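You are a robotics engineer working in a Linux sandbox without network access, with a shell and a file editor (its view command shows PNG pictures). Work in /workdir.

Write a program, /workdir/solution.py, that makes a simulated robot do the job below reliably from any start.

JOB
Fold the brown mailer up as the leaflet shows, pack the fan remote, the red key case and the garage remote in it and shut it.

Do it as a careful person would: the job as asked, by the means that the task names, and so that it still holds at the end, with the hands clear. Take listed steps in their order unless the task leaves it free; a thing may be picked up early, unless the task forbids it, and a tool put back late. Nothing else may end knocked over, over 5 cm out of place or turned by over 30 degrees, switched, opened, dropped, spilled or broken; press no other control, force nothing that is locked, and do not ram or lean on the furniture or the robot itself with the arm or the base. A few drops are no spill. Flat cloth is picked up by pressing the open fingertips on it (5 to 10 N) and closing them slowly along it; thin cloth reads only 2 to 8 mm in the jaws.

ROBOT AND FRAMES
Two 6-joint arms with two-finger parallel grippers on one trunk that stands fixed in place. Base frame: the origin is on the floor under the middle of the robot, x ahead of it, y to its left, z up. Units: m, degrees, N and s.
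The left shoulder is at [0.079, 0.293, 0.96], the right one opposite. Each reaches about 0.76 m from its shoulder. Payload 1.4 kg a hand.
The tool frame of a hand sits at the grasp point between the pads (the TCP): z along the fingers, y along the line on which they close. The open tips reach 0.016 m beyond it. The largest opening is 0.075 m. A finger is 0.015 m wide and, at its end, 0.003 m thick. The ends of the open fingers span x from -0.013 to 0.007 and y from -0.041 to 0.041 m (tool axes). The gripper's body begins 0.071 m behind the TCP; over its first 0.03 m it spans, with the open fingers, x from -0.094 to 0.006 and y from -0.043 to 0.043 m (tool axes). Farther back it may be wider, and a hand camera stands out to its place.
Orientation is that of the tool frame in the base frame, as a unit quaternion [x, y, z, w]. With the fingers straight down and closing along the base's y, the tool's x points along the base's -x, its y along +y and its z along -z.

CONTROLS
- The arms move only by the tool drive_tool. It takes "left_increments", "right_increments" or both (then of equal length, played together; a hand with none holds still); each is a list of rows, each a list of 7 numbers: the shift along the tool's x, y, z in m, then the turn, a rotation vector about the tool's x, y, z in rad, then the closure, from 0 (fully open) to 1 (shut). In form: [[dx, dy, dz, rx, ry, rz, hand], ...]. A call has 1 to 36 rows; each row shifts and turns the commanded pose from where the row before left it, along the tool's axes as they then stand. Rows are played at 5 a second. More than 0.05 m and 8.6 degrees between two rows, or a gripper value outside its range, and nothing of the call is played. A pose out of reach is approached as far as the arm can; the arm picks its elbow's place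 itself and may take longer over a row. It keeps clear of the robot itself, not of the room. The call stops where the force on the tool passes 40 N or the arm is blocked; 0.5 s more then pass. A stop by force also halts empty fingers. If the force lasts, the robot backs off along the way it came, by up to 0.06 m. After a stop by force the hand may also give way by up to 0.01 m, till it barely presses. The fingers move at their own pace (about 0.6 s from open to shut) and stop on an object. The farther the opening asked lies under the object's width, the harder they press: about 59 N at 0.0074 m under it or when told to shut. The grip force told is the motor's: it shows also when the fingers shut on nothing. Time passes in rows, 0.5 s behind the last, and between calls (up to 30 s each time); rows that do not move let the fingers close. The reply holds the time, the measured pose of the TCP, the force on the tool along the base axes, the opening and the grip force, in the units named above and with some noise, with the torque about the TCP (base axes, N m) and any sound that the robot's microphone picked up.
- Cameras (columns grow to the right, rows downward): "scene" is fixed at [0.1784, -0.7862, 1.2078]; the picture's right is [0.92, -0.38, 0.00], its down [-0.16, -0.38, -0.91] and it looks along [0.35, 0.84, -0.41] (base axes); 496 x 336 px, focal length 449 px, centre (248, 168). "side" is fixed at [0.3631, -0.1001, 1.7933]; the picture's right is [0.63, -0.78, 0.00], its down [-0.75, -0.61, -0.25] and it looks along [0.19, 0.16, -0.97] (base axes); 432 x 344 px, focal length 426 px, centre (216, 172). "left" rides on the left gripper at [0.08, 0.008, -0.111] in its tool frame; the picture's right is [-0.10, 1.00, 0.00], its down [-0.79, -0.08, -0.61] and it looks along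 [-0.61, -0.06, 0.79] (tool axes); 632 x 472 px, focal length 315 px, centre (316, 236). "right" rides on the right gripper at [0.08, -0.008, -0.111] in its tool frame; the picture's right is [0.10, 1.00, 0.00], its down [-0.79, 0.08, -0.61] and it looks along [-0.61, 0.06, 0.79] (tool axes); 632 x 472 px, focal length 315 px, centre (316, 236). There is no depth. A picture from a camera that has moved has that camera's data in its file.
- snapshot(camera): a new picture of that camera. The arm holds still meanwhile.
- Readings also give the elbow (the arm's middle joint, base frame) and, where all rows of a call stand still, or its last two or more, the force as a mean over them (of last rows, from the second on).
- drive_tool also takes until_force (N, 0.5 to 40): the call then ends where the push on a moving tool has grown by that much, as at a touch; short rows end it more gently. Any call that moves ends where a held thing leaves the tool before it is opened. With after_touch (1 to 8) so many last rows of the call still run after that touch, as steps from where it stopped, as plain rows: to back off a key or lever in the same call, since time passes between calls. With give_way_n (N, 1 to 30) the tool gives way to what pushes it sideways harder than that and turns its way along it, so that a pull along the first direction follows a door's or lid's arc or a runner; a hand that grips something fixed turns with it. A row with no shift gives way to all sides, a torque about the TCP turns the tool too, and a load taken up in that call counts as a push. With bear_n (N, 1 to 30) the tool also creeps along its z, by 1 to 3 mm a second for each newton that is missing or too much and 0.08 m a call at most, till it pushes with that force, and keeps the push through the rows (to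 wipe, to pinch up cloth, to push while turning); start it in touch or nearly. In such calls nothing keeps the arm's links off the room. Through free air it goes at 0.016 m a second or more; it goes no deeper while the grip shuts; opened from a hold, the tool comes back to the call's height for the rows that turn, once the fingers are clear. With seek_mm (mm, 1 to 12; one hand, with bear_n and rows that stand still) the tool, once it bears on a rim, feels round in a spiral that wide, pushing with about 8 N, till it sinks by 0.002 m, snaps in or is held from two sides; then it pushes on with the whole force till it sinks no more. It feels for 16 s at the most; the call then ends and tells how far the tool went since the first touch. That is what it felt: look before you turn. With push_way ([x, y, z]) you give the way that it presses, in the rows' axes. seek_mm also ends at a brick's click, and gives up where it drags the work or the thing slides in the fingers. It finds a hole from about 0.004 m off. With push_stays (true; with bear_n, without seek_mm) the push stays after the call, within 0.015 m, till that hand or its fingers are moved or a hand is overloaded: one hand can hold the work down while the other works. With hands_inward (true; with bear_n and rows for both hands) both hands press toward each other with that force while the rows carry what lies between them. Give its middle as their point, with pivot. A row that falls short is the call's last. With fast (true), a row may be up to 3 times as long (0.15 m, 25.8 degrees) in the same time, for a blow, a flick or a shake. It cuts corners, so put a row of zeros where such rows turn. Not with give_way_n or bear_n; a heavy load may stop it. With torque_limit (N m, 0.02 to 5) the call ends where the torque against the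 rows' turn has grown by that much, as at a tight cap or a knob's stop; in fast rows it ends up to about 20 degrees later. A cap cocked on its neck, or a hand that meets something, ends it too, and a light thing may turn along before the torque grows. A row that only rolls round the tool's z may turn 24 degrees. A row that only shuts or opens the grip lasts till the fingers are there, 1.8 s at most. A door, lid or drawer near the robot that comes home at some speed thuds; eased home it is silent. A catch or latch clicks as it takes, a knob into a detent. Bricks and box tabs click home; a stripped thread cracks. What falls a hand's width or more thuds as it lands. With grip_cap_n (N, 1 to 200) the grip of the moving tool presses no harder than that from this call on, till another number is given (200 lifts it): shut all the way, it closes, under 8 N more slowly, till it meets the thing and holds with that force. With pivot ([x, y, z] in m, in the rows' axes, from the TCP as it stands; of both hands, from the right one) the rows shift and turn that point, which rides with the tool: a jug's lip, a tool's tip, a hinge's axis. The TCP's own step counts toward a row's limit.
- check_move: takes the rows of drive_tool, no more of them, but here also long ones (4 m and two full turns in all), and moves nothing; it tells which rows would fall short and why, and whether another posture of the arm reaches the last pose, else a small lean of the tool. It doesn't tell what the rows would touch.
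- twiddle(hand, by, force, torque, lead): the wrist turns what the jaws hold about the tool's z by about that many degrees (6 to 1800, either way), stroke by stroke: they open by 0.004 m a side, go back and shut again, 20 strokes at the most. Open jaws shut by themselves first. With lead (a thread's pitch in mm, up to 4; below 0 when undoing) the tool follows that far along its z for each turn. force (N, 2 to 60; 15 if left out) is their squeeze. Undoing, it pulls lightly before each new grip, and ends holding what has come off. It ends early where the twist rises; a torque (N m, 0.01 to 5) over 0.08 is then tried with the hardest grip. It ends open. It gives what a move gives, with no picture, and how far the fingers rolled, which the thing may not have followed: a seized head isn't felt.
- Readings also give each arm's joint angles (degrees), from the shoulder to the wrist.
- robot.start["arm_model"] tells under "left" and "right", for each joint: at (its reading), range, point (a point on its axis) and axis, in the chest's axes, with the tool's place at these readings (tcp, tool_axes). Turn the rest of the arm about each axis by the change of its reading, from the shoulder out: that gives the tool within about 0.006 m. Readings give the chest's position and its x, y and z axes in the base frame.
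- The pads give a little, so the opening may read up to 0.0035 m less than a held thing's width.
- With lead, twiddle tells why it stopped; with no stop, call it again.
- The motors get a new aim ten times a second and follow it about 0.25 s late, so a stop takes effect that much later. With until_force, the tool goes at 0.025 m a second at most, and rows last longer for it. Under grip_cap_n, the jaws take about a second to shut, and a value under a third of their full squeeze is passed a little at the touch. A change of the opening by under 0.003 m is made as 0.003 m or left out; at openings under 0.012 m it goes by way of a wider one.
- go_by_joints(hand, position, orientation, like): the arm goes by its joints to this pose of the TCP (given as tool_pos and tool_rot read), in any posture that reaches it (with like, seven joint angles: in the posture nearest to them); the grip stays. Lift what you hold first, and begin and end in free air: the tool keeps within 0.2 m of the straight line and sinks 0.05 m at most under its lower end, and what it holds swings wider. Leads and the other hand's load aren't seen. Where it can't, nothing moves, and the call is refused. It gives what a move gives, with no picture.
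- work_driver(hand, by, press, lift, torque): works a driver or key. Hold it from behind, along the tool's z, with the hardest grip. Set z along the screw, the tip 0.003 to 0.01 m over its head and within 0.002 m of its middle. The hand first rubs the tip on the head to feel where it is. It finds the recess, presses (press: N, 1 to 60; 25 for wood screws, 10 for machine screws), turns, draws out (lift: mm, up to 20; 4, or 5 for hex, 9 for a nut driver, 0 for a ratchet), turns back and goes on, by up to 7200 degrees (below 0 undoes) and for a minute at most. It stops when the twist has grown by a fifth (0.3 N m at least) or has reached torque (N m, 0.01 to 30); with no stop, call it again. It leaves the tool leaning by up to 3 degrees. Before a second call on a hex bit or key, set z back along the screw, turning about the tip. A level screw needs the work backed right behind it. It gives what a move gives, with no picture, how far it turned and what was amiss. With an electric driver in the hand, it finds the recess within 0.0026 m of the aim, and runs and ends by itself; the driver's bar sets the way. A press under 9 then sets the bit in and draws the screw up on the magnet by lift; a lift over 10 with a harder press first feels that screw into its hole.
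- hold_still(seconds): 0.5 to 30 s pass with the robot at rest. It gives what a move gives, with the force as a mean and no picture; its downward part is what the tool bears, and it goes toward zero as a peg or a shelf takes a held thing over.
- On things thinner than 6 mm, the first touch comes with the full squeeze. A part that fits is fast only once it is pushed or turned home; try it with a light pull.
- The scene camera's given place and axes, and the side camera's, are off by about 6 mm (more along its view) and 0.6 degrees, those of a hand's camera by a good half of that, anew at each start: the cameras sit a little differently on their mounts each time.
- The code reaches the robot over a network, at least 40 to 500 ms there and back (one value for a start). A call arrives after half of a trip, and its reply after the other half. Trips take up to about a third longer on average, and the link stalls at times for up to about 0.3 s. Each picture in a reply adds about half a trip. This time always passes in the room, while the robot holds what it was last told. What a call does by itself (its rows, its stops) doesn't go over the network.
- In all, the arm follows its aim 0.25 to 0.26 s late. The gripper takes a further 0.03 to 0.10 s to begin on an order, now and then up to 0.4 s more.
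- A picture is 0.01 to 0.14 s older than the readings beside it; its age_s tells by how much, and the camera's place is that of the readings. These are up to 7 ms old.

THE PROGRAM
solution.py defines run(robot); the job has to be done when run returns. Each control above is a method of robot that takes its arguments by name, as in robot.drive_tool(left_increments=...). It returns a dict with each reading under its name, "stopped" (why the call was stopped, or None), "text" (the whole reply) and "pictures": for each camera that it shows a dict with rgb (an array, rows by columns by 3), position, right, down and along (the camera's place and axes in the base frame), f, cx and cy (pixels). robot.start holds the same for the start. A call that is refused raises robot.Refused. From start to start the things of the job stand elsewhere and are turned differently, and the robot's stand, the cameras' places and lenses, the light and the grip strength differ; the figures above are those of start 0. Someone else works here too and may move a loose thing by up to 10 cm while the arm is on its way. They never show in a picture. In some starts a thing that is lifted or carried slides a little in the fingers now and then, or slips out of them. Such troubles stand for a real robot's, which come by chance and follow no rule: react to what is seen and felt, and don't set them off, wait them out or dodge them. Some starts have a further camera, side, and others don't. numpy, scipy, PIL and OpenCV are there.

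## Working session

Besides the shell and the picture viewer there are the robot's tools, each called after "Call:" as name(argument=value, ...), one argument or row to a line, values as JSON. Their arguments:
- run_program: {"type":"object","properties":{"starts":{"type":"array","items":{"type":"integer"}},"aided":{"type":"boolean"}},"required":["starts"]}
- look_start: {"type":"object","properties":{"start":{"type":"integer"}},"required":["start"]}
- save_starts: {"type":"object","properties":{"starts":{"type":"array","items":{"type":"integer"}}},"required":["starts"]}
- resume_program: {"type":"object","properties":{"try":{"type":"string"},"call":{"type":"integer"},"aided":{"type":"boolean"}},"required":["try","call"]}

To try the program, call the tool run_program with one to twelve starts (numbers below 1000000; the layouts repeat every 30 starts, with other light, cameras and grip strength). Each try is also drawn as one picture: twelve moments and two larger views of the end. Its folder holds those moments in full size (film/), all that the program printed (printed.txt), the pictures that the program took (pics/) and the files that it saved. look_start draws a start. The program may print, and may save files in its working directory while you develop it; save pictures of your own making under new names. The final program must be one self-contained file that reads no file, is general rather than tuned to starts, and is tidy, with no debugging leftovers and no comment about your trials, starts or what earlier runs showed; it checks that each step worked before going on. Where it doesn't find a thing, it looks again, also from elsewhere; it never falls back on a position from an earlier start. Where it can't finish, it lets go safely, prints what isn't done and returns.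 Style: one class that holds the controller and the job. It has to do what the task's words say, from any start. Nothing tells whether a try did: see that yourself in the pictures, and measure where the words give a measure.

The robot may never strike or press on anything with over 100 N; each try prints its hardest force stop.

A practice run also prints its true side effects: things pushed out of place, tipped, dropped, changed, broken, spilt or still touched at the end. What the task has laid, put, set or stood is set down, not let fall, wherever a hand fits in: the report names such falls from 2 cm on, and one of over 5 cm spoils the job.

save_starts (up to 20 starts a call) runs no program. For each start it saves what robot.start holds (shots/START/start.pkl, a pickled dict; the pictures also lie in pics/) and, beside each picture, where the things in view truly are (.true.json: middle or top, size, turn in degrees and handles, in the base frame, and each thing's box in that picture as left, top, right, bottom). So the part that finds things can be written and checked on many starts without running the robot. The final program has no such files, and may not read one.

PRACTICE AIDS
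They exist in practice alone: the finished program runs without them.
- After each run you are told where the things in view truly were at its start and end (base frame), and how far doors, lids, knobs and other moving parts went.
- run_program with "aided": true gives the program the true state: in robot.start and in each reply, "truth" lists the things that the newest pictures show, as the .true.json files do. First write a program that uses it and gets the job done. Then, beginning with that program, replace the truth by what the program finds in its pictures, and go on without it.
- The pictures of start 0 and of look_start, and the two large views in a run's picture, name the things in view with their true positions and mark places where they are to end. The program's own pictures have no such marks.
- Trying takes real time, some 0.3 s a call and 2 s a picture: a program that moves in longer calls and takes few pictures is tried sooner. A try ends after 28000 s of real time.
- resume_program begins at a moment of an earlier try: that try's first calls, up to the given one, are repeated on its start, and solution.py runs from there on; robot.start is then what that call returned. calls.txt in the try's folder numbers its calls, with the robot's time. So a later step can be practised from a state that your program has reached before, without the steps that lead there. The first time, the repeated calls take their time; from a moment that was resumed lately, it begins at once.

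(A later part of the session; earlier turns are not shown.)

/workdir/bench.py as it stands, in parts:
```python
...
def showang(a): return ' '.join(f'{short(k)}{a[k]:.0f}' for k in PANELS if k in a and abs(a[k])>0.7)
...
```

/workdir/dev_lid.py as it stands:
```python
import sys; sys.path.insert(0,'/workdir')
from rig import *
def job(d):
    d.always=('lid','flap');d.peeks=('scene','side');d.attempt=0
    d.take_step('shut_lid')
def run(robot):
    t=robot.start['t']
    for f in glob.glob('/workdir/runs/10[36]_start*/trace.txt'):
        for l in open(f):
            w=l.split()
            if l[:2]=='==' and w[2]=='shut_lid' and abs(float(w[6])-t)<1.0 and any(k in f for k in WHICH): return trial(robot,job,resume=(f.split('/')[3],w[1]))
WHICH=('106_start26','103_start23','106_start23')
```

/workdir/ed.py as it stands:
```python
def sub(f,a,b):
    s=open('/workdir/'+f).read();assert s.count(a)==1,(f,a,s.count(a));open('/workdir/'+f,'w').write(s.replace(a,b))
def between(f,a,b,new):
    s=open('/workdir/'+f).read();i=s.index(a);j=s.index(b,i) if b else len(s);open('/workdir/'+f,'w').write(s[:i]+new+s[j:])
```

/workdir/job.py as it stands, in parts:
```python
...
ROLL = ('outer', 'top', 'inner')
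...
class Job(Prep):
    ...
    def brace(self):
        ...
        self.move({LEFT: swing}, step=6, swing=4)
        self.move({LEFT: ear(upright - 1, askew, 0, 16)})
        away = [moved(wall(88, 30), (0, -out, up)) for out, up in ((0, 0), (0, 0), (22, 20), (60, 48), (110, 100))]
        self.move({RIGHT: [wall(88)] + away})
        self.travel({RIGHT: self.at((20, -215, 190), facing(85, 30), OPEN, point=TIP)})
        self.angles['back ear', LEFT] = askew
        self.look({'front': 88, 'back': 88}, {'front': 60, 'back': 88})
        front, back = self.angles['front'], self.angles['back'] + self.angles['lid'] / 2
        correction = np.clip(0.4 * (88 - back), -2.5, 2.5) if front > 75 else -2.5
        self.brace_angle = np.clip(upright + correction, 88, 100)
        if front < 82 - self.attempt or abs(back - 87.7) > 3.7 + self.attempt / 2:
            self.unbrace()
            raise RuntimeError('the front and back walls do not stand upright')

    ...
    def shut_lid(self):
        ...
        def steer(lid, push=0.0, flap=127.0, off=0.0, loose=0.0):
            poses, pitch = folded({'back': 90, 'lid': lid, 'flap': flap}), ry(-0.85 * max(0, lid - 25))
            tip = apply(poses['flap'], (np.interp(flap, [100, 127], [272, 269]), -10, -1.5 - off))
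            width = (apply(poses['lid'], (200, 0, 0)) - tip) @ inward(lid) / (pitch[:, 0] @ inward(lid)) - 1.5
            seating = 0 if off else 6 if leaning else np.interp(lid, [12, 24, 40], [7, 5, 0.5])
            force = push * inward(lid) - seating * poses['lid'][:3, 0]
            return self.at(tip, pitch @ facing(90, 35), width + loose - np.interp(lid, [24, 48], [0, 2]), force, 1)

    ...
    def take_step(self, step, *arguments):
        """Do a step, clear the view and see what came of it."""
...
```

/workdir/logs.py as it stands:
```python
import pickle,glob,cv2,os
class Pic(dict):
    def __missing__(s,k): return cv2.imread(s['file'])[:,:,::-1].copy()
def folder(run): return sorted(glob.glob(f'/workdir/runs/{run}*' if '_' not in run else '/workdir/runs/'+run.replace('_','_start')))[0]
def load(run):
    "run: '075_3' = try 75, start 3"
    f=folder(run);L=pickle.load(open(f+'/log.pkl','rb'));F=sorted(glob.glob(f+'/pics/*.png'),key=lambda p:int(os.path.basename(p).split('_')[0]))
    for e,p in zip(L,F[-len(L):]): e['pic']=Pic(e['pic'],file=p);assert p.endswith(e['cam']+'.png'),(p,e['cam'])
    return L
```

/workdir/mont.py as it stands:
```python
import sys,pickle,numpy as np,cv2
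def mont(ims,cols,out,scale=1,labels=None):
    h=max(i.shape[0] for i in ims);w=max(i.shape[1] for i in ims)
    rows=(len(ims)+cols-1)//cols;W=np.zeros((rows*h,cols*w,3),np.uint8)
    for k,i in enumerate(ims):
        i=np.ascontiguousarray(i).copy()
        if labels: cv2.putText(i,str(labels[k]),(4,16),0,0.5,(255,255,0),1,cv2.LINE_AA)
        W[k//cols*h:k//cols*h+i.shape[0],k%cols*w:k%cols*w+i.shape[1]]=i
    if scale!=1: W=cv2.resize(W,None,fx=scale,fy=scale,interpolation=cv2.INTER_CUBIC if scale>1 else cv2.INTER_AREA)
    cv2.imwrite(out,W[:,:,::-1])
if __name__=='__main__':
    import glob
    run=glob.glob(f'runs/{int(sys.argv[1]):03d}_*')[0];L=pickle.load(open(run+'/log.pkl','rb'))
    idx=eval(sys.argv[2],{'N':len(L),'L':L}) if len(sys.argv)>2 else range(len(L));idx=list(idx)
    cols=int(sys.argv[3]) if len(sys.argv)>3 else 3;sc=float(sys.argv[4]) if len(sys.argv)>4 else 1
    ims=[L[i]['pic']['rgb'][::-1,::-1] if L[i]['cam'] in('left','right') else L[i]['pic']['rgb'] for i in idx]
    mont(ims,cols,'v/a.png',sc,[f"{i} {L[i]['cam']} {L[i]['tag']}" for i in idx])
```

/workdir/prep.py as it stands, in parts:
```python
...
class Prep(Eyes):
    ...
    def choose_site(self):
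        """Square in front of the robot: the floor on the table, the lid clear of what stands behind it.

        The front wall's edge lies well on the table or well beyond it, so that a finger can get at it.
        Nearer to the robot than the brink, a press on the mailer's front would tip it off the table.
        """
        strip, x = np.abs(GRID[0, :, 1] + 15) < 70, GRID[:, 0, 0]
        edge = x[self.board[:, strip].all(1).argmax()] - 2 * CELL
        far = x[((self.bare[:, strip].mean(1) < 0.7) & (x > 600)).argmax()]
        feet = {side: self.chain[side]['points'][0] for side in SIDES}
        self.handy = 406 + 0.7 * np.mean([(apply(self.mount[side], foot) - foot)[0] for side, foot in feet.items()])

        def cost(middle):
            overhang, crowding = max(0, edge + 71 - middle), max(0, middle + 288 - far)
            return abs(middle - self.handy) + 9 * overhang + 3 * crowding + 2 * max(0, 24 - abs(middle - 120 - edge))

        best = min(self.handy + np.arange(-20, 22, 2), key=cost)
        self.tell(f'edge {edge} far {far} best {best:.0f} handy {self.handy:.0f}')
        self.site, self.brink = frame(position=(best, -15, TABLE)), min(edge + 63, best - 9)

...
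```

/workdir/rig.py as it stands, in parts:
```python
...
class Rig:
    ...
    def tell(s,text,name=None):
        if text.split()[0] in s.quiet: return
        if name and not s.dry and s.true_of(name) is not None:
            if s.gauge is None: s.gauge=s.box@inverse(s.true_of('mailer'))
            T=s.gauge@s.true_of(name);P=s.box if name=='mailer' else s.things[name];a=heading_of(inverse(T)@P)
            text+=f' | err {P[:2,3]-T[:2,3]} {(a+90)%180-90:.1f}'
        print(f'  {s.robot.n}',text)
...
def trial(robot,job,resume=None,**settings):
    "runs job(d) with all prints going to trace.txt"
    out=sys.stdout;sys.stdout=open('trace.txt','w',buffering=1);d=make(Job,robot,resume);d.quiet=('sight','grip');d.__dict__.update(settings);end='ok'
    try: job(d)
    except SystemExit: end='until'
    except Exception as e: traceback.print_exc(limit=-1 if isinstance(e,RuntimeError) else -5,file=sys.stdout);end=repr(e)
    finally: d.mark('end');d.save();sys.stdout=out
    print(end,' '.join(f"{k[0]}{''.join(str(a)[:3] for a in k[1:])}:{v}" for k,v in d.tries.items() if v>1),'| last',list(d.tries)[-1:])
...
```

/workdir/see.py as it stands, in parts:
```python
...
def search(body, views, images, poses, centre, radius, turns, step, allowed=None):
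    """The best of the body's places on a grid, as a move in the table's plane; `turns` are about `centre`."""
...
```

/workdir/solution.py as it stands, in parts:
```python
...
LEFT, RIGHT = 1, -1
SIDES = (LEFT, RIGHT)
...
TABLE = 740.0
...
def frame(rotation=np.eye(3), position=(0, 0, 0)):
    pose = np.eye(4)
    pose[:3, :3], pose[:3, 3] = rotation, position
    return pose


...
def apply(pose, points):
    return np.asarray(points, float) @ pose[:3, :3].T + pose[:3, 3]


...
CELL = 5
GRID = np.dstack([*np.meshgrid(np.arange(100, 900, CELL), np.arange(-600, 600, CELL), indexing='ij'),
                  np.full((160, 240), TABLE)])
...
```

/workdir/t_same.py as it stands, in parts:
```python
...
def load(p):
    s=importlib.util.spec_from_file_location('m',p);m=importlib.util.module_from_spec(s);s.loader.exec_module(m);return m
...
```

Call:
resume_program(
  try="106_start26",
  call=780,
  aided=true,
)

```text
start 26: the program ran to its end; ended at 1497 s after 29 calls; force stops 0; side effects: none; picture: runs/109_start26/film.png
truly, at the start (base frame, m): brown mailer middle [0.459, 0.017, 0.741], turned -96.0 degrees; fan remote middle [0.595, 0.283, 0.748], turned 73.0 degrees; brown mailer inside top [0.463, 0.017, 0.743], turned -96.0 degrees; red key case middle [0.685, -0.278, 0.748], turned -153.0 degrees; garage remote middle [0.657, 0.203, 0.748], turned 99.0 degrees; brown mailer right front ear middle [0.359, -0.09, 0.741], turned to -0.0 degrees (shut 90.0, open 0.0); brown mailer right outer wall middle [0.447, -0.107, 0.741], turned to -0.0 degrees (shut 90.0, open 0.0); brown mailer right wall top middle [0.444, -0.142, 0.741], turned to 0.0 degrees (shut 90.0, open 0.0); brown mailer front wall middle [0.37, 0.026,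 0.741], turned to 0.0 degrees (shut 90.0, open 0.0); brown mailer right inner wall middle [0.44, -0.176, 0.741], turned to 0.0 degrees (shut 90.0, open 0.0); brown mailer right back ear middle [0.537, -0.107, 0.741], turned to 0.0 degrees (shut 90.0, open 0.0); brown mailer left front ear middle [0.382, 0.142, 0.741], turned to -0.0 degrees (shut 90.0, open 0.0); brown mailer back wall middle [0.55, 0.009, 0.741], turned to -0.0 degrees (shut 90.0, open 0.0); brown mailer left outer wall middle [0.472, 0.142, 0.741], turned to -0.0 degrees (shut 90.0, open 0.0); brown mailer right lid wing middle [0.628, -0.105, 0.741], turned to 0.0 degrees (shut 90.0, open 0.0); brown mailer left wall top middle [0.475, 0.176, 0.741], turned to 0.0 degrees (shut 90.0, open 0.0)
truly, at the end (base frame, m): brown mailer middle [0.467, 0.04, 0.741], turned -78.0 degrees; brown mailer left wall top middle [0.448, 0.128, 0.805], turned to 86.2 degrees (shut 90.0, open 0.0); brown mailer left outer wall middle [0.448, 0.131, 0.773], turned to 89.6 degrees (shut 90.0, open 0.0); brown mailer left lid wing middle [0.451, 0.121, 0.779], turned to 89.1 degrees (shut 90.0, open 0.0); brown mailer left inner wall middle [0.449, 0.124, 0.774], turned to 93.2 degrees (shut 90.0, open 0.0); brown mailer right wall top middle [0.485, -0.049, 0.805], turned to 89.7 degrees (shut 90.0, open 0.0); brown mailer right outer wall middle [0.486, -0.052, 0.773], turned to 89.6 degrees (shut 90.0, open 0.0); brown mailer right lid wing middle [0.484, -0.04, 0.779], turned to 90.2 degrees (shut 90.0, open 0.0); brown mailer right inner wall middle [0.484, -0.045, 0.774], turned to 89.7 degrees (shut 90.0, open 0.0); brown mailer lid middle [0.467, 0.04, 0.802], turned to 91.4 degrees (shut 90.0, open 0.0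); brown mailer front wall middle [0.409, 0.028, 0.773], turned to 89.5 degrees (shut 90.0, open 0.0); brown mailer tuck flap middle [0.412, 0.028, 0.772], turned to 88.2 degrees (shut 90.0, open 0.0); brown mailer back wall middle [0.524, 0.052, 0.773], turned to 90.9 degrees (shut 90.0, open 0.0); pod dome middle [0.56, -0.53, 0.756], turned -90.0 degrees
truly, parts that move: brown mailer right front ear turns from 90 (shut) to 0 (open) degrees: -0 at the start, -0 to 89.5 on the way, 89.5 at the end; brown mailer right outer wall turns from 90 (shut) to 0 (open) degrees: -0 at the start, -0 to 89.6 on the way, 89.6 at the end; brown mailer right wall top turns from 90 (shut) to 0 (open) degrees: 0 at the start, 0 to 89.8 on the way, 89.7 at the end; brown mailer front wall turns from 90 (shut) to 0 (open) degrees: 0 at the start, 0 to 91.2 on the way, 89.5 at the end; brown mailer right inner wall turns from 90 (shut) to 0 (open) degrees: 0 at the start, 0 to 89.7 on the way, 89.7 at the end; brown mailer right back ear turns from 90 (shut) to 0 (open) degrees: 0 at the start, 0 to 0 on the way, 0 at the end; brown mailer left front ear turns from 90 (shut) to 0 (open) degrees: -0 at the start, -0 to 89.6 on the way, 89.5 at the end; brown mailer back wall turns from 90 (shut) to 0 (open) degrees: -0 at the start, -0 to 91.2 on the way, 90.9 at the end
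ok lift_back:2 packred:2 crease_wing-1:2 crease_flap:3 shut_lid:3 | last [('shut_lid',)]
```

```bash
cd /workdir && cp old/c15b/solution_run102.py solution.py; cut -c1-170 runs/108_start26/trace.txt runs/109_start26/trace.txt
```

```text
== 27 shut_lid call 730 t 0 real 0
  737 . [2] pinched r tip[ 40 -13 151] e[ -7 -8 -15] r[-3 2 -0] F[-2 0 4] w27.7 g1 other[-1 -1 -3]:  LID8.0 TF135.2 d[-1. -0.] 1 tilt 0
  738 . lid 12 push 0.8 w 27.7
  739 . lid 24 push 2.4 w 31.9
  740 . lid 36 push 2.9 w 29.4
  741 . lid 48 push 3.3 w 29.4
  744 . [4] lid 58 push 2.9 w 29.4:  LID58.6 TF140.9 d[-20.   5.] 2 tilt 0
  747 . [6] lid 66 push 2.4 w 29.7:  LID70.4 TF140.7 d[-17.   6.] 2 tilt 0
  748 . lid 72 push 2.1 w 29.7
  749 . lid 72 push 1.5 w 29.7
  754 . [8] pressed r tip[-59 -7 64] e[-4 -1 -5] r[-1 1 -0] F[-0 -1 13] w50.4 g0 other[-1 -1 -3]:  LID91.1 TF88.5 d[-21.   7.] -1 tilt 0
  760 [10] t1401 q170 [373.  14.] -2 *LID91 *TF88(-10) LW89 RW90 | err [ 0.2 -0.2] -1.3
== end call 761 t 1406.9 real 57
== 29 shut_lid call 780 t 0 real 0
  WARN 781 UNREACH -5 ('right', array([ 14.,  42.,  45.,  88.,  56., -81.]))
  789 . [2] pinched r tip[-19 -13 103] e[ 4 -8 -5] r[-2 -1 -1] F[-7 -2 2] w30.2 g2 other[ 8 1 -0]:  LID61.7 TF121.0 d[ 3. -0.] 4 tilt 0
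  792 . [4] lid 58 push 0.0 w 30.2:  LID64.9 TF122.2 d[ 5. -1.] 5 tilt 0
  795 . [6] lid 66 push 0.3 w 30.2:  LID71.4 TF122.3 d[ 5. -1.] 5 tilt 0
  796 . lid 72 push 0.5 w 30.2
  797 . lid 72 push 0.5 w 30.2
  802 . [8] pressed r tip[-57 -7 63] e[-2 -2 -7] r[-1 1 -0] F[ 1 -1 13] w49.8 g0 other[ 7 3 -1]:  LID91.4 TF88.2 d[ 3. -1.] 5 tilt 0
  808 [10] t1491 q218 [442.   9.] 13 *LID91 *TF88(+44) LW89 RW90 | err [-0.9 -1.5] -0.2
== end call 809 t 1496.9 real 54
```

```bash
cd /workdir && python - <<'E'
from ed import *
sub('job.py',"[12, 24, 40], [7, 5, 0.5])","[12, 24, 40], [6, 4, 3])")
sub('job.py',"[272, 269]","[271, 268]")
between('prep.py',"        strip, x = np.abs","        def cost(middle)",'''        feet = {side: self.chain[side]['points'][0] for side in SIDES}
        ahead, aside, _ = np.mean([apply(self.mount[side], foot) - foot for side, foot in feet.items()], 0)
        self.handy, y = 406 + 0.7 * ahead, aside - 15
        strip, x = np.abs(GRID[0, :, 1] - y) < 70, GRID[:, 0, 0]
        edge = x[self.board[:, strip].all(1).argmax()] - 2 * CELL
        far = x[((self.bare[:, strip].mean(1) < 0.7) & (x > 600)).argmax()]

''')
sub('prep.py',"frame(position=(best, -15, TABLE))","frame(position=(best, y, TABLE))")
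E
cp dev_lid.py solution.py
```

```text
(no output)
```

Call:
resume_program(
  try="103_start23",
  call=765,
  aided=true,
)

```text
start 23: the program ran to its end; ended at 1356 s after 31 calls; force stops 0; side effects: none; picture: runs/110_start23/film.png
truly, at the start (base frame, m): brown mailer middle [0.328, -0.022, 0.741], turned -85.0 degrees; fan remote middle [0.474, 0.376, 0.748], turned -97.0 degrees; brown mailer inside top [0.332, -0.021, 0.743], turned -85.0 degrees; red key case middle [0.285, -0.339, 0.748], turned -145.0 degrees; garage remote middle [0.281, 0.281, 0.748], turned 52.0 degrees; brown mailer front wall middle [0.238, -0.03, 0.741], turned to 0.0 degrees (shut 90.0, open 0.0); brown mailer left inner wall middle [0.311, 0.172, 0.741], turned to 0.0 degrees (shut 90.0, open 0.0); brown mailer right front ear middle [0.249, -0.145, 0.741], turned to -0.0 degrees (shut 90.0, open 0.0); brown mailer left wall top middle [0.314, 0.138, 0.741], turned to 0.0 degrees (shut 90.0, open 0.0); brown mailer right outer wall middle [0.339, -0.146, 0.741], turned to -0.0 degrees (shut 90.0, open 0.0); brown mailer left outer wall middle [0.317, 0.103, 0.741], turned to -0.0 degrees (shut 90.0, open 0.0); brown mailer right wall top middle [0.342, -0.181, 0.741], turned to 0.0 degrees (shut 90.0, open 0.0); brown mailer left back ear middle [0.406, 0.102, 0.741], turned to 0.0 degrees (shut 90.0, open 0.0); brown mailer left front ear middle [0.229, 0.086, 0.741], turned to -0.0 degrees (shut 90.0, open 0.0); brown mailer right inner wall middle [0.345, -0.215, 0.741], turned to 0.0 degrees (shut 90.0, open 0.0); brown mailer back wall middle [0.418, -0.014, 0.741], turned to -0.0 degrees (shut 90.0, open 0.0)
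truly, at the end (base frame, m): brown mailer middle [0.416, -0.009, 0.741], turned -94.0 degrees; brown mailer right wall top middle [0.41, -0.099, 0.805], turned to 90.2 degrees (shut 90.0, open 0.0); brown mailer left wall top middle [0.422, 0.081, 0.805], turned to 88.6 degrees (shut 90.0, open 0.0); brown mailer left front ear middle [0.389, 0.083, 0.772], turned to 89.5 degrees (shut 90.0, open 0.0); brown mailer right outer wall middle [0.409, -0.103, 0.773], turned to 89.6 degrees (shut 90.0, open 0.0); brown mailer right lid wing middle [0.411, -0.091, 0.779], turned to 89.1 degrees (shut 90.0, open 0.0); brown mailer right inner wall middle [0.41, -0.095, 0.773], turned to 89.1 degrees (shut 90.0, open 0.0); brown mailer left outer wall middle [0.422, 0.084, 0.773], turned to 89.6 degrees (shut 90.0, open 0.0); brown mailer left inner wall middle [0.422, 0.077, 0.774], turned to 90.8 degrees (shut 90.0, open 0.0); brown mailer left lid wing middle [0.422, 0.072, 0.779], turned to 91.6 degrees (shut 90.0, open 0.0); brown mailer lid middle [0.416, -0.009, 0.802], turned to 91.1 degrees (shut 90.0, open 0.0); brown mailer front wall middle [0.357, -0.005, 0.773], turned to 89.2 degrees (shut 90.0, open 0.0); brown mailer tuck flap middle [0.36, -0.005, 0.772], turned to 88.5 degrees (shut 90.0, open 0.0); pod dome middle [0.41, -0.48, 0.756], turned -90.0 degrees; brown mailer back wall middle [0.474, -0.013, 0.773], turned to 91.2 degrees (shut 90.0, open 0.0); pod dome middle [0.482, -0.48, 0.756], turned -90.0 degrees
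truly, parts that move: brown mailer front wall turns from 90 (shut) to 0 (open) degrees: 0 at the start, 0 to 89.6 on the way, 89.2 at the end; brown mailer left inner wall turns from 90 (shut) to 0 (open) degrees: 0 at the start, 0 to 90.8 on the way, 90.8 at the end; brown mailer right front ear turns from 90 (shut) to 0 (open) degrees: -0 at the start, -0 to 89.5 on the way, 89.5 at the end; brown mailer left wall top turns from 90 (shut) to 0 (open) degrees: 0 at the start, 0 to 88.6 on the way, 88.6 at the end; brown mailer right outer wall turns from 90 (shut) to 0 (open) degrees: -0 at the start, -0 to 89.6 on the way, 89.6 at the end; brown mailer left outer wall turns from 90 (shut) to 0 (open) degrees: -0 at the start, -0 to 89.6 on the way, 89.6 at the end; brown mailer right wall top turns from 90 (shut) to 0 (open) degrees: 0 at the start, 0 to 90.3 on the way, 90.2 at the end; brown mailer left back ear turns from 90 (shut) to 0 (open) degrees: 0 at the start, 0 to 0 on the way, 0 at the end
ok drag:3 lift_back:3 lift_front:2 roll_side-1:2 packgar:2 crease_flap:2 | last [('shut_lid',)]
```

```bash
cd /workdir && cp old/c15b/solution_run102.py solution.py; cut -c1-170 runs/110_start23/trace.txt; awk '/roll_side/{f=1} f' runs/106_start12/trace.txt | sed 's/  */ /g; s/tilt 0//; s/| err.*//; s/other\[[^]]*\]//; s/ r\[[^]]*\]//' | cut -c1-170 | head -60
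```

```text
== 31 shut_lid call 765 t 0 real 0
  772 . [2] pinched r tip[ 43 -15 149] e[ -5 -10 -17] r[-3 2 -0] F[-6 -2 3] w25.6 g2 other[-1 2 -0]:  LID6.7 TF139.5 d[-2.  1.] 0 tilt 0
  773 . lid 12 push 1.0 w 26.2
  774 . lid 24 push 2.5 w 27.9
  775 . lid 36 push 3.1 w 28.1
  776 . lid 48 push 2.6 w 28.1
  779 . [4] lid 58 push 2.2 w 28.1:  LID62.6 TF130.0 d[-5.  4.] 0 tilt 0
  782 . [6] lid 66 push 1.9 w 28.1:  LID70.9 TF129.0 d[-1.  6.] 0 tilt 0
  783 . lid 72 push 1.7 w 28.1
  784 . lid 72 push 1.3 w 28.1
  789 . [8] pressed r tip[-56 -12 61] e[-2 -6 -8] r[-2 0 -0] F[ 2 1 14] w50.4 g0 other[-1 2 -0]:  LID91.1 TF88.5 d[-0.  6.] -1 tilt 0
  795 [10] t1352 q302 [409.  -7.] -3 *LID91 *TF88(+44) LW92 RW89(-3) | err [ 0.2 -0.7] 0.4
== end call 796 t 1356.0 real 55
== 24 roll_side -1 call 544 t 1097.7 real 1000
 WARN 545 STOOD -4 right
 WARN 549 STOOD -2 right
 564 [210] t1131 q252 [406. -7.] -1 *FW92 *BW83 LFE100 LBE88 LO53(-3) LI21 RI21 
 571 . [213] squeezed r tip[ 35 -88 22] e[ 3 5 -1] F[-4 -8 8] w10.9 g42 : RFE90 RO90 RT57 RI123 d[-2. -0.] 2 
 STOP 573 stopped in row 3 (right hand): the held thing left the tool; the commanded pose is now the measured one
 578 . [214] press 16 r tip[ 29 -86 15] e[-3 3 -3] F[ 1 -2 19] w8.3 g44 : RFE90 RO90 RT58 RI121 d[-2. 1.] 2 
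 580 . [215] press 23 r tip[ 26 -87 12] e[-6 2 -5] F[ 2 1 23] w8.3 g44 : RFE90 RO90 RT58 RI121 d[-2. 1.] 2 
 582 . [216] press 30 r tip[ 22 -88 6] e[-10 1 -11] F[ 2 -1 29] w8.3 g44 : RFE90 RO90 RT59 RI121 d[-2. 1.] 2 
 584 . [217] press 35 r tip[ 21 -88 5] e[-11 1 -12] F[ 4 -1 32] w8.3 g44 : RFE90 RO90 RT59 RI121 d[-2. 1.] 2 
 586 . [218] press 30 r tip[ 22 -86 7] e[ -9 3 -11] F[-0 -2 29] w14.2 g1 : RFE90 RO90 RT63 RI112 d[-2. 1.] 2 
 588 . [219] press 30 r tip[ 23 -88 7] e[ -9 1 -11] F[-0 -2 30] w8.5 g42 : RFE90 RO90 RT65 RI115 d[-2. 1.] 2 
 590 . [220] press 30 r tip[ 23 -87 7] e[ -9 2 -11] F[-1 -3 28] w12.5 g2 : RFE90 RO90 RT66 RI111 d[-2. 1.] 2 
 592 . [221] press 35 r tip[ 22 -88 6] e[-10 1 -12] F[ 1 -5 32] w9.9 g4 : RFE90 RO90 RT67 RI112 d[-2. 1.] 2 
 595 . [222] squeezed r tip[ 28 -87 18] e[-4 6 -5] F[-5 -8 7] w10.4 g40 : RO90 RT61 RI118 d[-2. 1.] 2 
 599 . [223] press 16 r tip[ 26 -87 14] e[-5 2 -4] F[-1 0 17] w10.9 g1 : RFE90 RO90 RT63 RI115 d[-2. 1.] 1 
 601 . [224] press 23 r tip[ 25 -87 12] e[-7 2 -5] F[-1 -0 24] w10.9 g1 : RFE90 RO90 RT64 RI114 d[-2. 1.] 1 
 603 . [225] press 30 r tip[ 20 -89 6] e[-12 0 -12] F[-2 -2 29] w10.9 g2 : RFE90 RO90 RT65 RI113 d[-2. 1.] 2 
 605 . [226] press 35 r tip[ 19 -88 5] e[-13 1 -13] F[-1 -1 32] w10.9 g1 : RFE90 RO90 RT65 RI113 d[-2. 1.] 2 
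 607 . [227] press 30 r tip[ 20 -88 6] e[-12 1 -12] F[-2 -1 29] w14.1 g1 : RFE90 RO90 RT66 RI109 d[-2. 1.] 2 
 609 . [228] press 30 r tip[ 20 -89 5] e[-12 -0 -12] F[-3 -2 31] w8.6 g41 : RFE90 RO90 RT68 RI112 d[-2. 1.] 2 
 611 . [229] press 30 r tip[ 20 -87 5] e[-12 2 -12] F[-2 -2 29] w13.8 g1 : RFE90 RO90 RT68 RI107 d[-2. 1.] 2 
 613 . [230] press 30 r tip[ 20 -89 5] e[-12 -0 -12] F[-3 -2 31] w9.9 g3 : RFE90 RO90 RT69 RI110 d[-2. 1.] 2 
 616 . [231] squeezed r tip[ 26 -86 18] e[-5 7 -5] F[ -5 -11 10] w9.8 g57 : RO90 RT62 RI117 d[-2. 2.] 2 
 620 . [232] press 16 r tip[ 26 -86 14] e[-6 3 -4] F[-4 -3 19] w9.3 g7 : RFE90 RO90 RT66 RI113 d[-2. 3.] 2 
 622 . [233] press 23 r tip[ 24 -86 12] e[-8 3 -6] F[-2 -2 25] w9.1 g7 : RFE90 RO90 RT67 RI113 d[-2. 3.] 2 
 624 . [234] press 30 r tip[ 19 -88 5] e[-13 1 -12] F[-1 -3 29] w9.1 g6 : RFE90 RO90 RT67 RI113 d[-2. 3.] 2 
 626 . [235] press 35 r tip[ 18 -88 4] e[-13 1 -13] F[-1 -2 33] w9.1 g6 : RFE90 RO90 RT68 RI112 d[-2. 3.] 2 
 628 . [236] press 30 r tip[ 19 -85 5] e[-13 4 -12] F[-0 -1 27] w14.4 g1 : RFE90 RO90 RT68 RI106 d[-2. 3.] 2 
 630 . [237] press 30 r tip[ 18 -87 5] e[-14 2 -12] F[-4 -3 30] w8.6 g42 : RFE90 RO90 RT69 RI111 d[-2. 3.] 2 
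 632 . [238] press 30 r tip[ 19 -85 5] e[-13 4 -12] F[-1 -2 28] w13.8 g1 : RFE90 RO90 RT69 RI106 d[-2. 3.] 2 
 634 . [239] press 35 r tip[ 18 -86 4] e[-14 3 -14] F[-3 -4 36] w10.9 g8 : RFE90 RO90 RT69 RI109 d[-2. 3.] 2 
 STOP 635 stopped in row 6 (right hand): the held thing left the tool; the commanded pose is now the measured one
 644 [240] t1289 q381 [402. -7.] -1 *FW60 LFE101 LBE90 LO53 LI21 *RFE90(+3) *RBE86(+3) *RO55 *RT39 *RI71 ~BW62 
== 25 roll_side -1 call 645 t 1297.8 real 1352
 661 [246] t1326 q238 [401. -11.] -1 *FW82(+3) *BW92 LFE100 LBE88 LO51 LI21 RI56(+5) 
 668 . [249] squeezed r tip[ 24 -94 14] e[-8 -1 -9] F[-1 -1 3] w58.6 g45 : RO62 RI86 d[3. 3.] 2 
 675 [250] t1362 q379 [403. -8.] 0 *FW59 LFE101 LBE88 LO50 LI21 *RFE90 *RBE89 *RO55 *RT30(-7) *RI73(+5) ~BW61 
== 26 roll_side -1 call 676 t 1370.5 real 1458
 695 [256] t1402 q239 [404. -13.] 0 *FW87 *BW91 LFE101(-3) LBE86 LO37(-4) LI21 RI57(+17) 
 702 . [259] squeezed r tip[ 33 -74 34] e[ 1 19 11] F[-10 -6 16] w60.0 g44 : LO24 RFE127 RO77 RT11 RI106 d[7. 5.] 4 
 709 [260] t1438 q412 [410. -8.] 3 *FW59 LFE101 LBE85 LO35 LI21 *RFE94 *RBE90 *RO55 *RT28(-10) *RI73(+9) ~BW61 
== 27 roll_side -1 call 710 t 1448.8 real 1568
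 727 [266] t1478 q232 [409. -12.] 3 *FW88 *BW91 LFE101 LBE88 LO36 LI21 RI57(+20) 
 734 . [269] squeezed r tip[ 25 -95 14] e[-7 -2 -9] F[-2 -3 3] w58.2 g45 : RO61 RT32 RI85 d[5. 4.] 3 
 741 [270] t1514 q411 [413. -8.] 6 *FW59 LFE101 LBE87 LO35 LI21 *RFE94 *RBE90 *RO55 *RT28(-8) *RI73(+7) ~BW61 
== 28 roll_side -1 call 742 t 1523.0 real 1670
 760 [276] t1554 q249 [413. -11.] 6 *FW88 *BW89 LFE101 LBE88 LO36(-5) LI21 RI57(+19) 
 767 . [279] squeezed r tip[ 23 -93 12] e[ -9 0 -11] F[-3 -2 4] w59.0 g45 : LO36 RO63 RT29 RI89 d[7. 4.] 4 
 774 [280] t1591 q422 [419. -6.] 10 *FW59 LFE101 LBE86 LO36 LI21 *RFE92(+7) *RBE91 *RO55 *RT24(-8) *RI73(+7) ~BW61 
== 29 shift call 775 t 1602.1 real 1781
 791 [286] t1626 q400 [417. -13.] 1 FW58 LFE101 LBE86(-3) LO36 LI21 RFE92 RBE91 RO55 RT23(-9) RI73(+7) 
== 30 roll_side -1 call 792 t 1631.1 real 1804
 813 [292] t1667 q287 [436. -11.] 10 *FW59 *BW88 LFE95 LBE79(+7) LO24 LI21 RT23(-10) 
roll_side: the front and back walls do not stand upright
 821 [295] t1686 q429 [434. -12.] 10 *FW56 LFE101 LBE79 LO35 LI21 *RFE92(+4) *RO55 *RT23(-5) *RI72(+4) ~BW61 ~RBE91 
== end call 822 t 1694.0 real 1874
```

```bash
cd /workdir && cat > t_brace.py <<'E'
import glob,re,sys,pickle
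from rig import *
rows=[]
for f in sorted(glob.glob(f'runs/{sys.argv[1]}_start*/trace.txt')):
    T=open(f).read().split('== ');L=None
    for s in T:
        if not re.match(r'\d+ roll_side',s): continue
        L=L or pickle.load(open(f.replace('trace.txt','log.pkl'),'rb'))
        side=s.split()[2];ls=s.split('\n');b=[l for l in ls if '*FW' in l or '~FW' in l]
        txt=''
        if side=='-1' and b:
            i=int(re.search(r'\[(\d+)\]',b[0])[1]);e=next(e['look']['after'][1] for e in L[i:] if 'look' in e)
            txt=' '.join(re.findall(r'[*~][FB]W\d+',b[0]))+f" est {e['front']:.0f} {e['back']+e['lid']/2:.1f}"
        P=[re.search(r'[LR]T(\d+)',l) for l in ls if ' press ' in l];sq=[l for l in ls if 'squeezed' in l]
        print(f[5:-10].replace('start',''),s[:2],side,txt,'REJ' if 'upright' in s else '',re.findall(r' w[\d.]+|[LR]T\d+',sq[0]) if sq else '',len(P),[p and int(p[1]) for p in P[-1:]],re.findall(r'\*[LR]O\d+',b[-1]) if b else '')
E
python t_brace.py '10[0136]' | awk '$3==-1 || !/[LR]O90/' | tr -d "[]',"; echo; python t_brace.py '10[0136]' | awk '$3==1' | tr -d "[]'," | awk '{printf "%s ", $(NF-2)}'
```

```text
100_10 17 -1 *FW59 *BW92 est 59 92.5 REJ  0  *RO53
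100_10 18 -1 *FW87 *BW90 est 88 89.8   w10.2 RT58 2 81 *RO90
100_11 17 -1 *FW90 *BW87 est 90 86.6   w9.6 RT57 3 80 *RO90
100_17 18 -1 *FW88 *BW92 est 89 92.2   w0.0 RT8 0  *RO54
100_17 20 -1 *FW60 *BW92 est 61 92.3 REJ  0  *RO52
100_17 21 -1 *FW90 *BW81 est 90 80.6 REJ  0  *RO51
100_17 22 -1 *FW89 *BW86 est 89 86.4   w9.9 RT68 1 80 *RO90
100_18 18 -1 *FW61 *BW92 est 61 92.7 REJ  0  *RO54
100_18 19 -1 *FW88 *BW88 est 89 87.4   w10.9 RT57 5 81 *RO90
100_20 16 -1 *FW61 ~BW59 est 60 58.8   0  *RO53
100_20 17 -1 *FW61 ~BW60 est 60 58.9   0  *RO53
100_20 18 -1 *FW87 *BW90 est 89 91.0   w10.0 RT57 4 81 *RO90
100_4 15 -1 *FW89 *BW88 est 89 87.8   w9.5 RT57 2 81 *RO90
100_6 16 -1 *FW88 *BW91 est 89 90.9   w9.7 RT57 3 80 *RO90
100_7 14 -1 *FW87 *BW92 est 89 91.7   w0.0 RT7 0  *RO52
100_7 16 -1 *FW88 *BW88 est 89 88.4   w9.9 RT70 5 90 *RO90
101_16 16 -1 *FW88 *BW90 est 88 89.6   w11.0 RT58 3 80 *RO90
101_19 20 -1 *FW88 *BW88 est 89 87.9   w10.1 RT57 2 80 *RO90
101_21 20 -1 *FW89 *BW88 est 90 87.9   w10.0 RT57 2 82 *RO90
101_23 15 -1 *FW87 *BW92 est 95 92.5 REJ  0  *RO52
101_23 16 -1 *FW88 *BW88 est 96 88.6   w10.1 RT58 3 86 *RO90
101_24 19 -1 *FW88 *BW92 est 89 92.0 REJ  0  *RO51
101_24 20 -1 *FW88 *BW86 est 89 86.7   w9.4 RT57 2 81 *RO90
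101_25 16 -1 *FW89 *BW89 est 90 89.0   w9.4 RT57 2 81 *RO90
101_26 15 -1 *FW90 *BW88 est 91 88.2   w10.1 RT57 2 82 *RO90
101_27 17 -1 *FW61 *BW92 est 60 92.6 REJ  0  *RO52
101_27 18 -1 *FW89 *BW82 est 90 81.3 REJ  0  *RO52
101_27 19 -1 *FW89 *BW90 est 89 89.6   w9.4 RT57 2 80 *RO90
101_28 18 -1 *FW88 *BW90 est 89 90.4   w9.6 RT57 2 81 *RO90
101_29 20 -1 *FW87 *BW90 est 88 89.7   w10.1 RT57 3 81 *RO90
101_8 15 -1 *FW89 *BW88 est 90 88.0   w9.4 RT57 2 80 *RO90
103_15 16 -1 *FW88 *BW90 est 90 89.3   w9.7 3 None *RO90
103_19 18 -1 *FW61 *BW92 est 63 92.7 REJ  0  *RO53
103_19 19 -1 *FW86 *BW92 est 88 92.5 REJ  0  *RO53
103_19 20 -1 *FW85 *BW89 est 86 88.8   w10.3 15 None *RO90
103_23 17 -1 *FW86 *BW92 est 89 94.4 REJ  0  *RO53
103_23 18 -1 *FW87 *BW90 est 97 89.3   w9.7 2 None *RO90
103_26 19 -1 *FW91 *BW87 est 97 86.1   w9.2 4 None *RO90
103_29 20 -1 *FW90 *BW86 est 92 85.9   w9.8 3 None *RO90
103_6 16 -1 *FW88 *BW89 est 92 88.9   w9.9 3 None *RO90
103_9 15 -1 *FW90 *BW85 est 90 85.4   w9.3 2 None *RO90
106_0 15 -1 *FW89 *BW86 est 88 85.3   w11.2 RT57 4 80 *RO90
106_12 24 -1 *FW92 *BW83 est 93 84.1   w10.9 RT57 24 69 *RO55
106_12 25 -1 *FW82 *BW92 est 85 91.4   w58.6 0  *RO55
106_12 26 -1 *FW87 *BW91 est 90 89.9   w60.0 RT11 0  *RO55
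106_12 27 -1 *FW88 *BW91 est 90 90.6   w58.2 RT32 0  *RO55
106_12 28 -1 *FW88 *BW89 est 90 88.1   w59.0 RT29 0  *RO55
106_12 30 -1 *FW59 *BW88 est 61 88.1 REJ  0  *RO55
106_15 15 -1 *FW88 *BW92 est 89 92.2 REJ  0  *RO53
106_15 16 -1 *FW87 *BW90 est 88 89.4   w10.3 RT58 3 80 *RO90
106_23 15 -1 *FW87 *BW92 est 90 92.6 REJ  0  *RO53
106_23 16 -1 *FW88 *BW89 est 94 89.4   w9.7 RT58 3 81 *RO90
106_26 13 -1 *FW87 *BW90 est 91 88.4   w9.8 RT57 7 89 *RO90
106_27 16 -1 *FW88 *BW90 est 89 90.7   w9.9 RT57 5 87 *RO90
106_3 14 -1 *FW88 *BW88 est 89 88.5   w9.6 RT58 7 89 *RO90

4 3 2 1 2 5 4 4 3 5 3 3 2 3 7 3 3 3 5 4 3 3 3 3 4 3 7 2 4 3 3 3 
```

```bash
cd /workdir && python - <<'E'
from ed import *
sub('job.py',"abs(back - 87.7) > 3.7 + self.attempt / 2","abs(back - 88.3) > 3.2 + self.attempt / 3")
sub('job.py',"0.4 * (88 - back)","0.4 * (88.3 - back)")
E
cat > dev_roll.py <<'E'
import sys; sys.path.insert(0,'/workdir')
from rig import *
roll=Job.roll;br=Job.brace
def fine_roll(s,side):
    s.fine=2;s.tell(showang(s.angles));roll(s,side);s.fine=0
def fine_brace(s):
    s.fine=FB;br(s);s.fine=0
Job.roll=fine_roll;Job.brace=fine_brace;FB=4
def job(d):
    d.always=tuple((n,RIGHT) for n in ROLL);d.peeks=('scene','side');d.take_step('roll_side',RIGHT)
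def run(robot):
    t=robot.start['t']
    for l in open('/workdir/runs/106_start12/trace.txt'):
        w=l.split()
        if l[:2]=='==' and w[2]=='roll_side' and abs(float(w[7])-t)<1.0: return trial(robot,job,resume=('106_start12',w[1]))
E
cp dev_roll.py solution.py; cat > tr.sh <<'E'
sed 's/  */ /g; s/tilt 0//; s/| err.*//; s/other\[[^]]*\]//; s/ r\[[^]]*\]//; s/ \. / /' runs/$1_start*/trace.txt | cut -c1-${2:-130}
E
```

```text
(no output)
```

Call:
resume_program(
  try="106_start12",
  call=645,
  aided=true,
)

```text
start 12: the program ran to its end; ended at 1412 s after 90 calls; force stops 0; side effects: none; picture: runs/111_start12/film.png
truly, at the start (base frame, m): brown mailer middle [0.441, -0.063, 0.741], turned -179.0 degrees; fan remote middle [0.345, 0.188, 0.748], turned 146.0 degrees; brown mailer inside top [0.441, -0.067, 0.743], turned -179.0 degrees; red key case middle [0.285, -0.38, 0.748], turned -51.0 degrees; garage remote middle [0.392, 0.319, 0.748], turned -47.0 degrees; brown mailer right back ear middle [0.327, -0.155, 0.741], turned to 0.0 degrees (shut 90.0, open 0.0); brown mailer right wall top middle [0.281, -0.067, 0.741], turned to 0.0 degrees (shut 90.0, open 0.0); brown mailer right outer wall middle [0.316, -0.066, 0.741], turned to -0.0 degrees (shut 90.0, open 0.0); brown mailer right inner wall middle [0.247, -0.067, 0.741], turned to 0.0 degrees (shut 90.0, open 0.0); brown mailer right lid wing middle [0.34, -0.245, 0.741], turned to 0.0 degrees (shut 90.0, open 0.0); brown mailer right front ear middle [0.323, 0.024, 0.741], turned to -0.0 degrees (shut 90.0, open 0.0); brown mailer back wall middle [0.443, -0.153, 0.741], turned to -0.0 degrees (shut 90.0, open 0.0); brown mailer lid middle [0.446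, -0.242, 0.741], turned to -0.0 degrees (shut 90.0, open 0.0); brown mailer front wall middle [0.439, 0.027, 0.741], turned to 0.0 degrees (shut 90.0, open 0.0); brown mailer tuck flap middle [0.448, -0.327, 0.741], turned to -0.0 degrees (shut 90.0, open 0.0); brown mailer left back ear middle [0.56, -0.149, 0.741], turned to 0.0 degrees (shut 90.0, open 0.0)
truly, at the end (base frame, m): brown mailer middle [0.4, -0.01, 0.741], turned -90.0 degrees; fan remote middle [0.481, 0.284, 0.748], turned 59.0 degrees; brown mailer inside top [0.404, -0.01, 0.743], turned -90.0 degrees; red key case middle [0.285, -0.38, 0.748], turned -51.0 degrees; garage remote middle [0.392, 0.319, 0.748], turned -47.0 degrees; brown mailer left inner wall middle [0.4, 0.143, 0.821], turned to 20.8 degrees (shut 90.0, open 0.0); brown mailer right wall top middle [0.4, -0.14, 0.797], turned to 25.2 degrees (shut 90.0, open 0.0); brown mailer right inner wall middle [0.4, -0.112, 0.814], turned to 72.8 degrees (shut 90.0, open 0.0); brown mailer left wall top middle [0.4, 0.129, 0.79], turned to 1.3 degrees (shut 90.0, open 0.0); brown mailer right front ear middle [0.348, -0.098, 0.781], turned to 93.6 degrees (shut 90.0, open 0.0); brown mailer left front ear middle [0.347, 0.075, 0.781], turned to 100.8 degrees (shut 90.0, open 0.0); brown mailer right outer wall middle [0.4, -0.121, 0.767], turned to 55.1 degrees (shut 90.0, open 0.0); brown mailer left outer wall middle [0.4, 0.105, 0.765], turned to 46.8 degrees (shut 90.0, open 0.0); brown mailer right back ear middle [0.451, -0.1, 0.781], turned to 89.3 degrees (shut 90.0, open 0.0); brown mailer left back ear middle [0.45, 0.081, 0.781], turned to 88.1 degrees (shut 90.0, open 0.0); brown mailer right lid wing middle [0.519, -0.115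, 0.847], turned to -1.4 degrees (shut 90.0, open 0.0)
truly, parts that move: brown mailer right back ear turns from 90 (shut) to 0 (open) degrees: 0 at the start, 0 to 155.4 on the way, 89.3 at the end; brown mailer right wall top turns from 90 (shut) to 0 (open) degrees: 0 at the start, -2.6 to 69.4 on the way, 25.2 at the end; brown mailer right outer wall turns from 90 (shut) to 0 (open) degrees: -0 at the start, -1.9 to 97.1 on the way, 55.1 at the end; brown mailer right inner wall turns from 90 (shut) to 0 (open) degrees: 0 at the start, 0 to 130.5 on the way, 72.8 at the end; brown mailer right lid wing turns from 90 (shut) to 0 (open) degrees: 0 at the start, -2.7 to 8.4 on the way, -1.4 at the end; brown mailer right front ear turns from 90 (shut) to 0 (open) degrees: -0 at the start, -0 to 158.6 on the way, 93.6 at the end; brown mailer back wall turns from 90 (shut) to 0 (open) degrees: -0 at the start, -0 to 114.4 on the way, 92 at the end; brown mailer lid turns from 90 (shut) to 0 (open) degrees: -0 at the start, -1.5 to -0 on the way, -0.4 at the end
ok drag:6 lift_back:4 lift_front:2 lift_side-1:2 lift_side1:2 roll_side-1:2 | last [('roll_side', -1)]
```

```bash
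cd /workdir && cp old/c15b/solution_run102.py solution.py; sh tr.sh 111
```

```text
== 25 roll_side -1 call 645 t 0 real 0
 656 [3] r tip[-71 -42 34] e[-1 -0 -2] F[-1 0 5] w2.7 g25 : FW71 RO54.5 RI71.3 d[-0. -2.] -0 
 659 [5] r tip[-61 -43 35] e[-1 -1 -3] F[-3 -1 9] w2.7 g25 : FW87 RO54.5 RI71.3 d[-0. -2.] -0 
 662 [7] l tip[44 88 39] e[ 1 -3 1] F[ 6 -3 -0] w2.4 g24 : FW87 BW76 RO54.5 RI71.3 d[-0. -2.] -0 
 665 [9] l tip[31 89 32] e[-1 -2 -0] F[ 2 -1 3] w2.4 g25 : FW88 BW92 RO54.5 RI71.3 d[-1. -2.] 1 
 668 [11] l tip[27 91 26] e[-5 0 -5] F[ 5 -2 11] w2.6 g25 : FW88 BW92 RO54.5 RI71.3 d[-1. -2.] 1 
 671 [13] r tip[-59 -64 58] e[ 0 -0 0] F[ 2 3 -1] w29.8 g0 : FW83 RO43.2 RT36.2 RI66.5 d[-0. -1.] 1 
 674 [15] r tip[ -57 -153 138] e[ 1 -1 0] F[-4 -0 -2] w29.8 g0 : FW83 BW92 RT31.3 RI57.3 d[-0. -1.] 1 
 677 [17] r tip[ 22 -217 188] e[ 2 -2 -2] F[-5 2 -2] w75.0 g0 : FW83 BW92 RI57.3 d[-0. -1.] 1 
 680 [19] t1337 q248 [401. -8.] -1 *FW83 *BW92 LFE100 LBE88 LO50 LI21 RI57(+5) 
 681 FW86 BW92 TF-1 LFE100 LBE88 LO48 LT1 LI21 RFE93 RBE89 RO43 RT33 RI62 RW-1
 684 [22] r tip[ -10 -153 88] e[-3 -1 -4] F[ 0 -2 4] w75.0 g0 : RO43.0 RT31.3 RI57.3 d[-0. 1.] 1 
 687 [24] r tip[ 31 -119 59] e[-0 0 -0] F[-2 -1 4] w75.0 g0 : RO47.1 RT34.5 RI63.8 d[-0. 1.] 1 
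 690 [26] r tip[ 31 -102 79] e[0 5 5] F[ 1 -1 -4] w75.0 g0 : RO59.2 RT34.5 RI64.1 d[-0. 1.] 1 
 693 [28] r tip[ 32 -85 81] e[1 2 4] F[-2 -3 -3] w75.0 g0 : RO72.8 RT34.5 RI64.1 d[-0. 1.] 1 
 696 [30] r tip[ 33 -69 71] e[ 2 -7 -0] F[-3 -6 2] w75.0 g0 : RO77.0 RT32.1 RI64.1 d[-0. 2.] 1 
 699 [32] r tip[ 23 -77 46] e[-8 -1 -7] F[-3 -3 5] w61.4 g12 : RFE89 RO68.7 RT17.4 RI98.2 d[-0. 2.] 1 
 702 [34] r tip[ 24 -74 45] e[-7 2 -4] F[-4 -3 6] w61.4 g11 : RO72.1 RT16.5 RI98.8 d[-0. 2.] 1 
 705 [36] r tip[ 25 -72 44] e[-6 4 -1] F[-5 -4 8] w61.1 g11 : RFE100 RO74.7 RT14.4 RI100.6 d[1. 2.] 1 
 708 [38] r tip[ 26 -69 43] e[-5 8 2] F[-5 -4 8] w61.1 g9 : RFE104 RO77.2 RT13.2 RI101.9 d[1. 3.] 2 
 711 [40] r tip[ 27 -68 42] e[-4 10 4] F[-6 -5 8] w61.0 g10 : RFE108 RO79.1 RT13.0 RI102.3 d[1. 3.] 2 
 714 [42] r tip[ 28 -67 41] e[-3 13 7] F[-5 -3 9] w60.2 g13 : RFE111 RO81.7 RT6.7 RI108.6 d[2. 3.] 2 
 717 [44] r tip[ 30 -66 40] e[-1 15 9] F[-6 -4 9] w60.0 g12 : RFE112 RO82.8 RT6.4 RI109.5 d[3. 3.] 3 
 720 [46] r tip[ 32 -66 37] e[ 1 16 10] F[-6 -3 8] w60.2 g12 : RFE112 RO83.3 RT4.6 RI111.8 d[3. 3.] 3 
 723 [48] r tip[ 33 -67 35] e[ 2 18 10] F[-6 -4 9] w60.2 g13 : RFE111 RO83.4 RT4.7 RI112.3 d[3. 3.] 3 
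 727 [50] squeezed r tip[ 26 -94 15] e[-6 -1 -8] F[-2 -2 3] w59.0 g44 : RO63.2 RT28.2 RI86.7 d[2. 3.] 2 
 734 [52] t1402 q370 [403. -5.] 0 *FW59 LFE101 LBE88 LO47 LI21 *RFE94 *RBE89 *RO55 *RT25(-7) *RI73(+5) ~BW61 
== end call 735 t 1411.3 real 162
```

```bash
cd /workdir && cat zoom.py | head -20; python zoom.py 111_12 '[11,13,15,24,28,30,32,40,12,14,16,25,29,31,33,41]' 8 110 '[0,-70,50]'
```

```text
"zoom.py 075_3 '[idx]' cols half_mm '[dx,dy,dz]' ; half 0 = whole pictures"
import sys,cv2,numpy as np
from mont import mont
from logs import load
L=load(sys.argv[1]);idx=list(eval(sys.argv[2],{'N':len(L)}));cols=int(sys.argv[3]);half=float(sys.argv[4])/1000 if len(sys.argv)>4 else 0.15
off=np.array(eval(sys.argv[5]))/1000 if len(sys.argv)>5 else np.array([0,0,0.05]);ims=[]
for i in idx:
    p=L[i]['pic'];c=[t['centre'] for e in L[:i+1] for t in e['truth'] or [] if t['name']=='brown mailer']
    if half==0: im=cv2.resize(p['rgb'],(440,330),interpolation=cv2.INTER_AREA)
    else:
        X=np.array([*c[-1][:2],0.74])+off-np.array(p['position']);d=X@p['along'];u=np.array([X@p['right'],X@p['down']])/d*p['f']+[p['cx'],p['cy']];r=half/d*p['f']
        k=400/(2*r);im=cv2.warpAffine(p['rgb'],np.array([[k,0,200-k*u[0]],[0,k,165-k*u[1]]]),(400,330),flags=cv2.INTER_CUBIC)
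    if L[i]['cam'] in('left','right'): im=im[::-1,::-1]
    ims.append((255*(im/255.)**0.7).astype(np.uint8))
mont(ims,cols,'v/a.png',1,[f"{i} {L[i]['cam']}" for i in idx])
```

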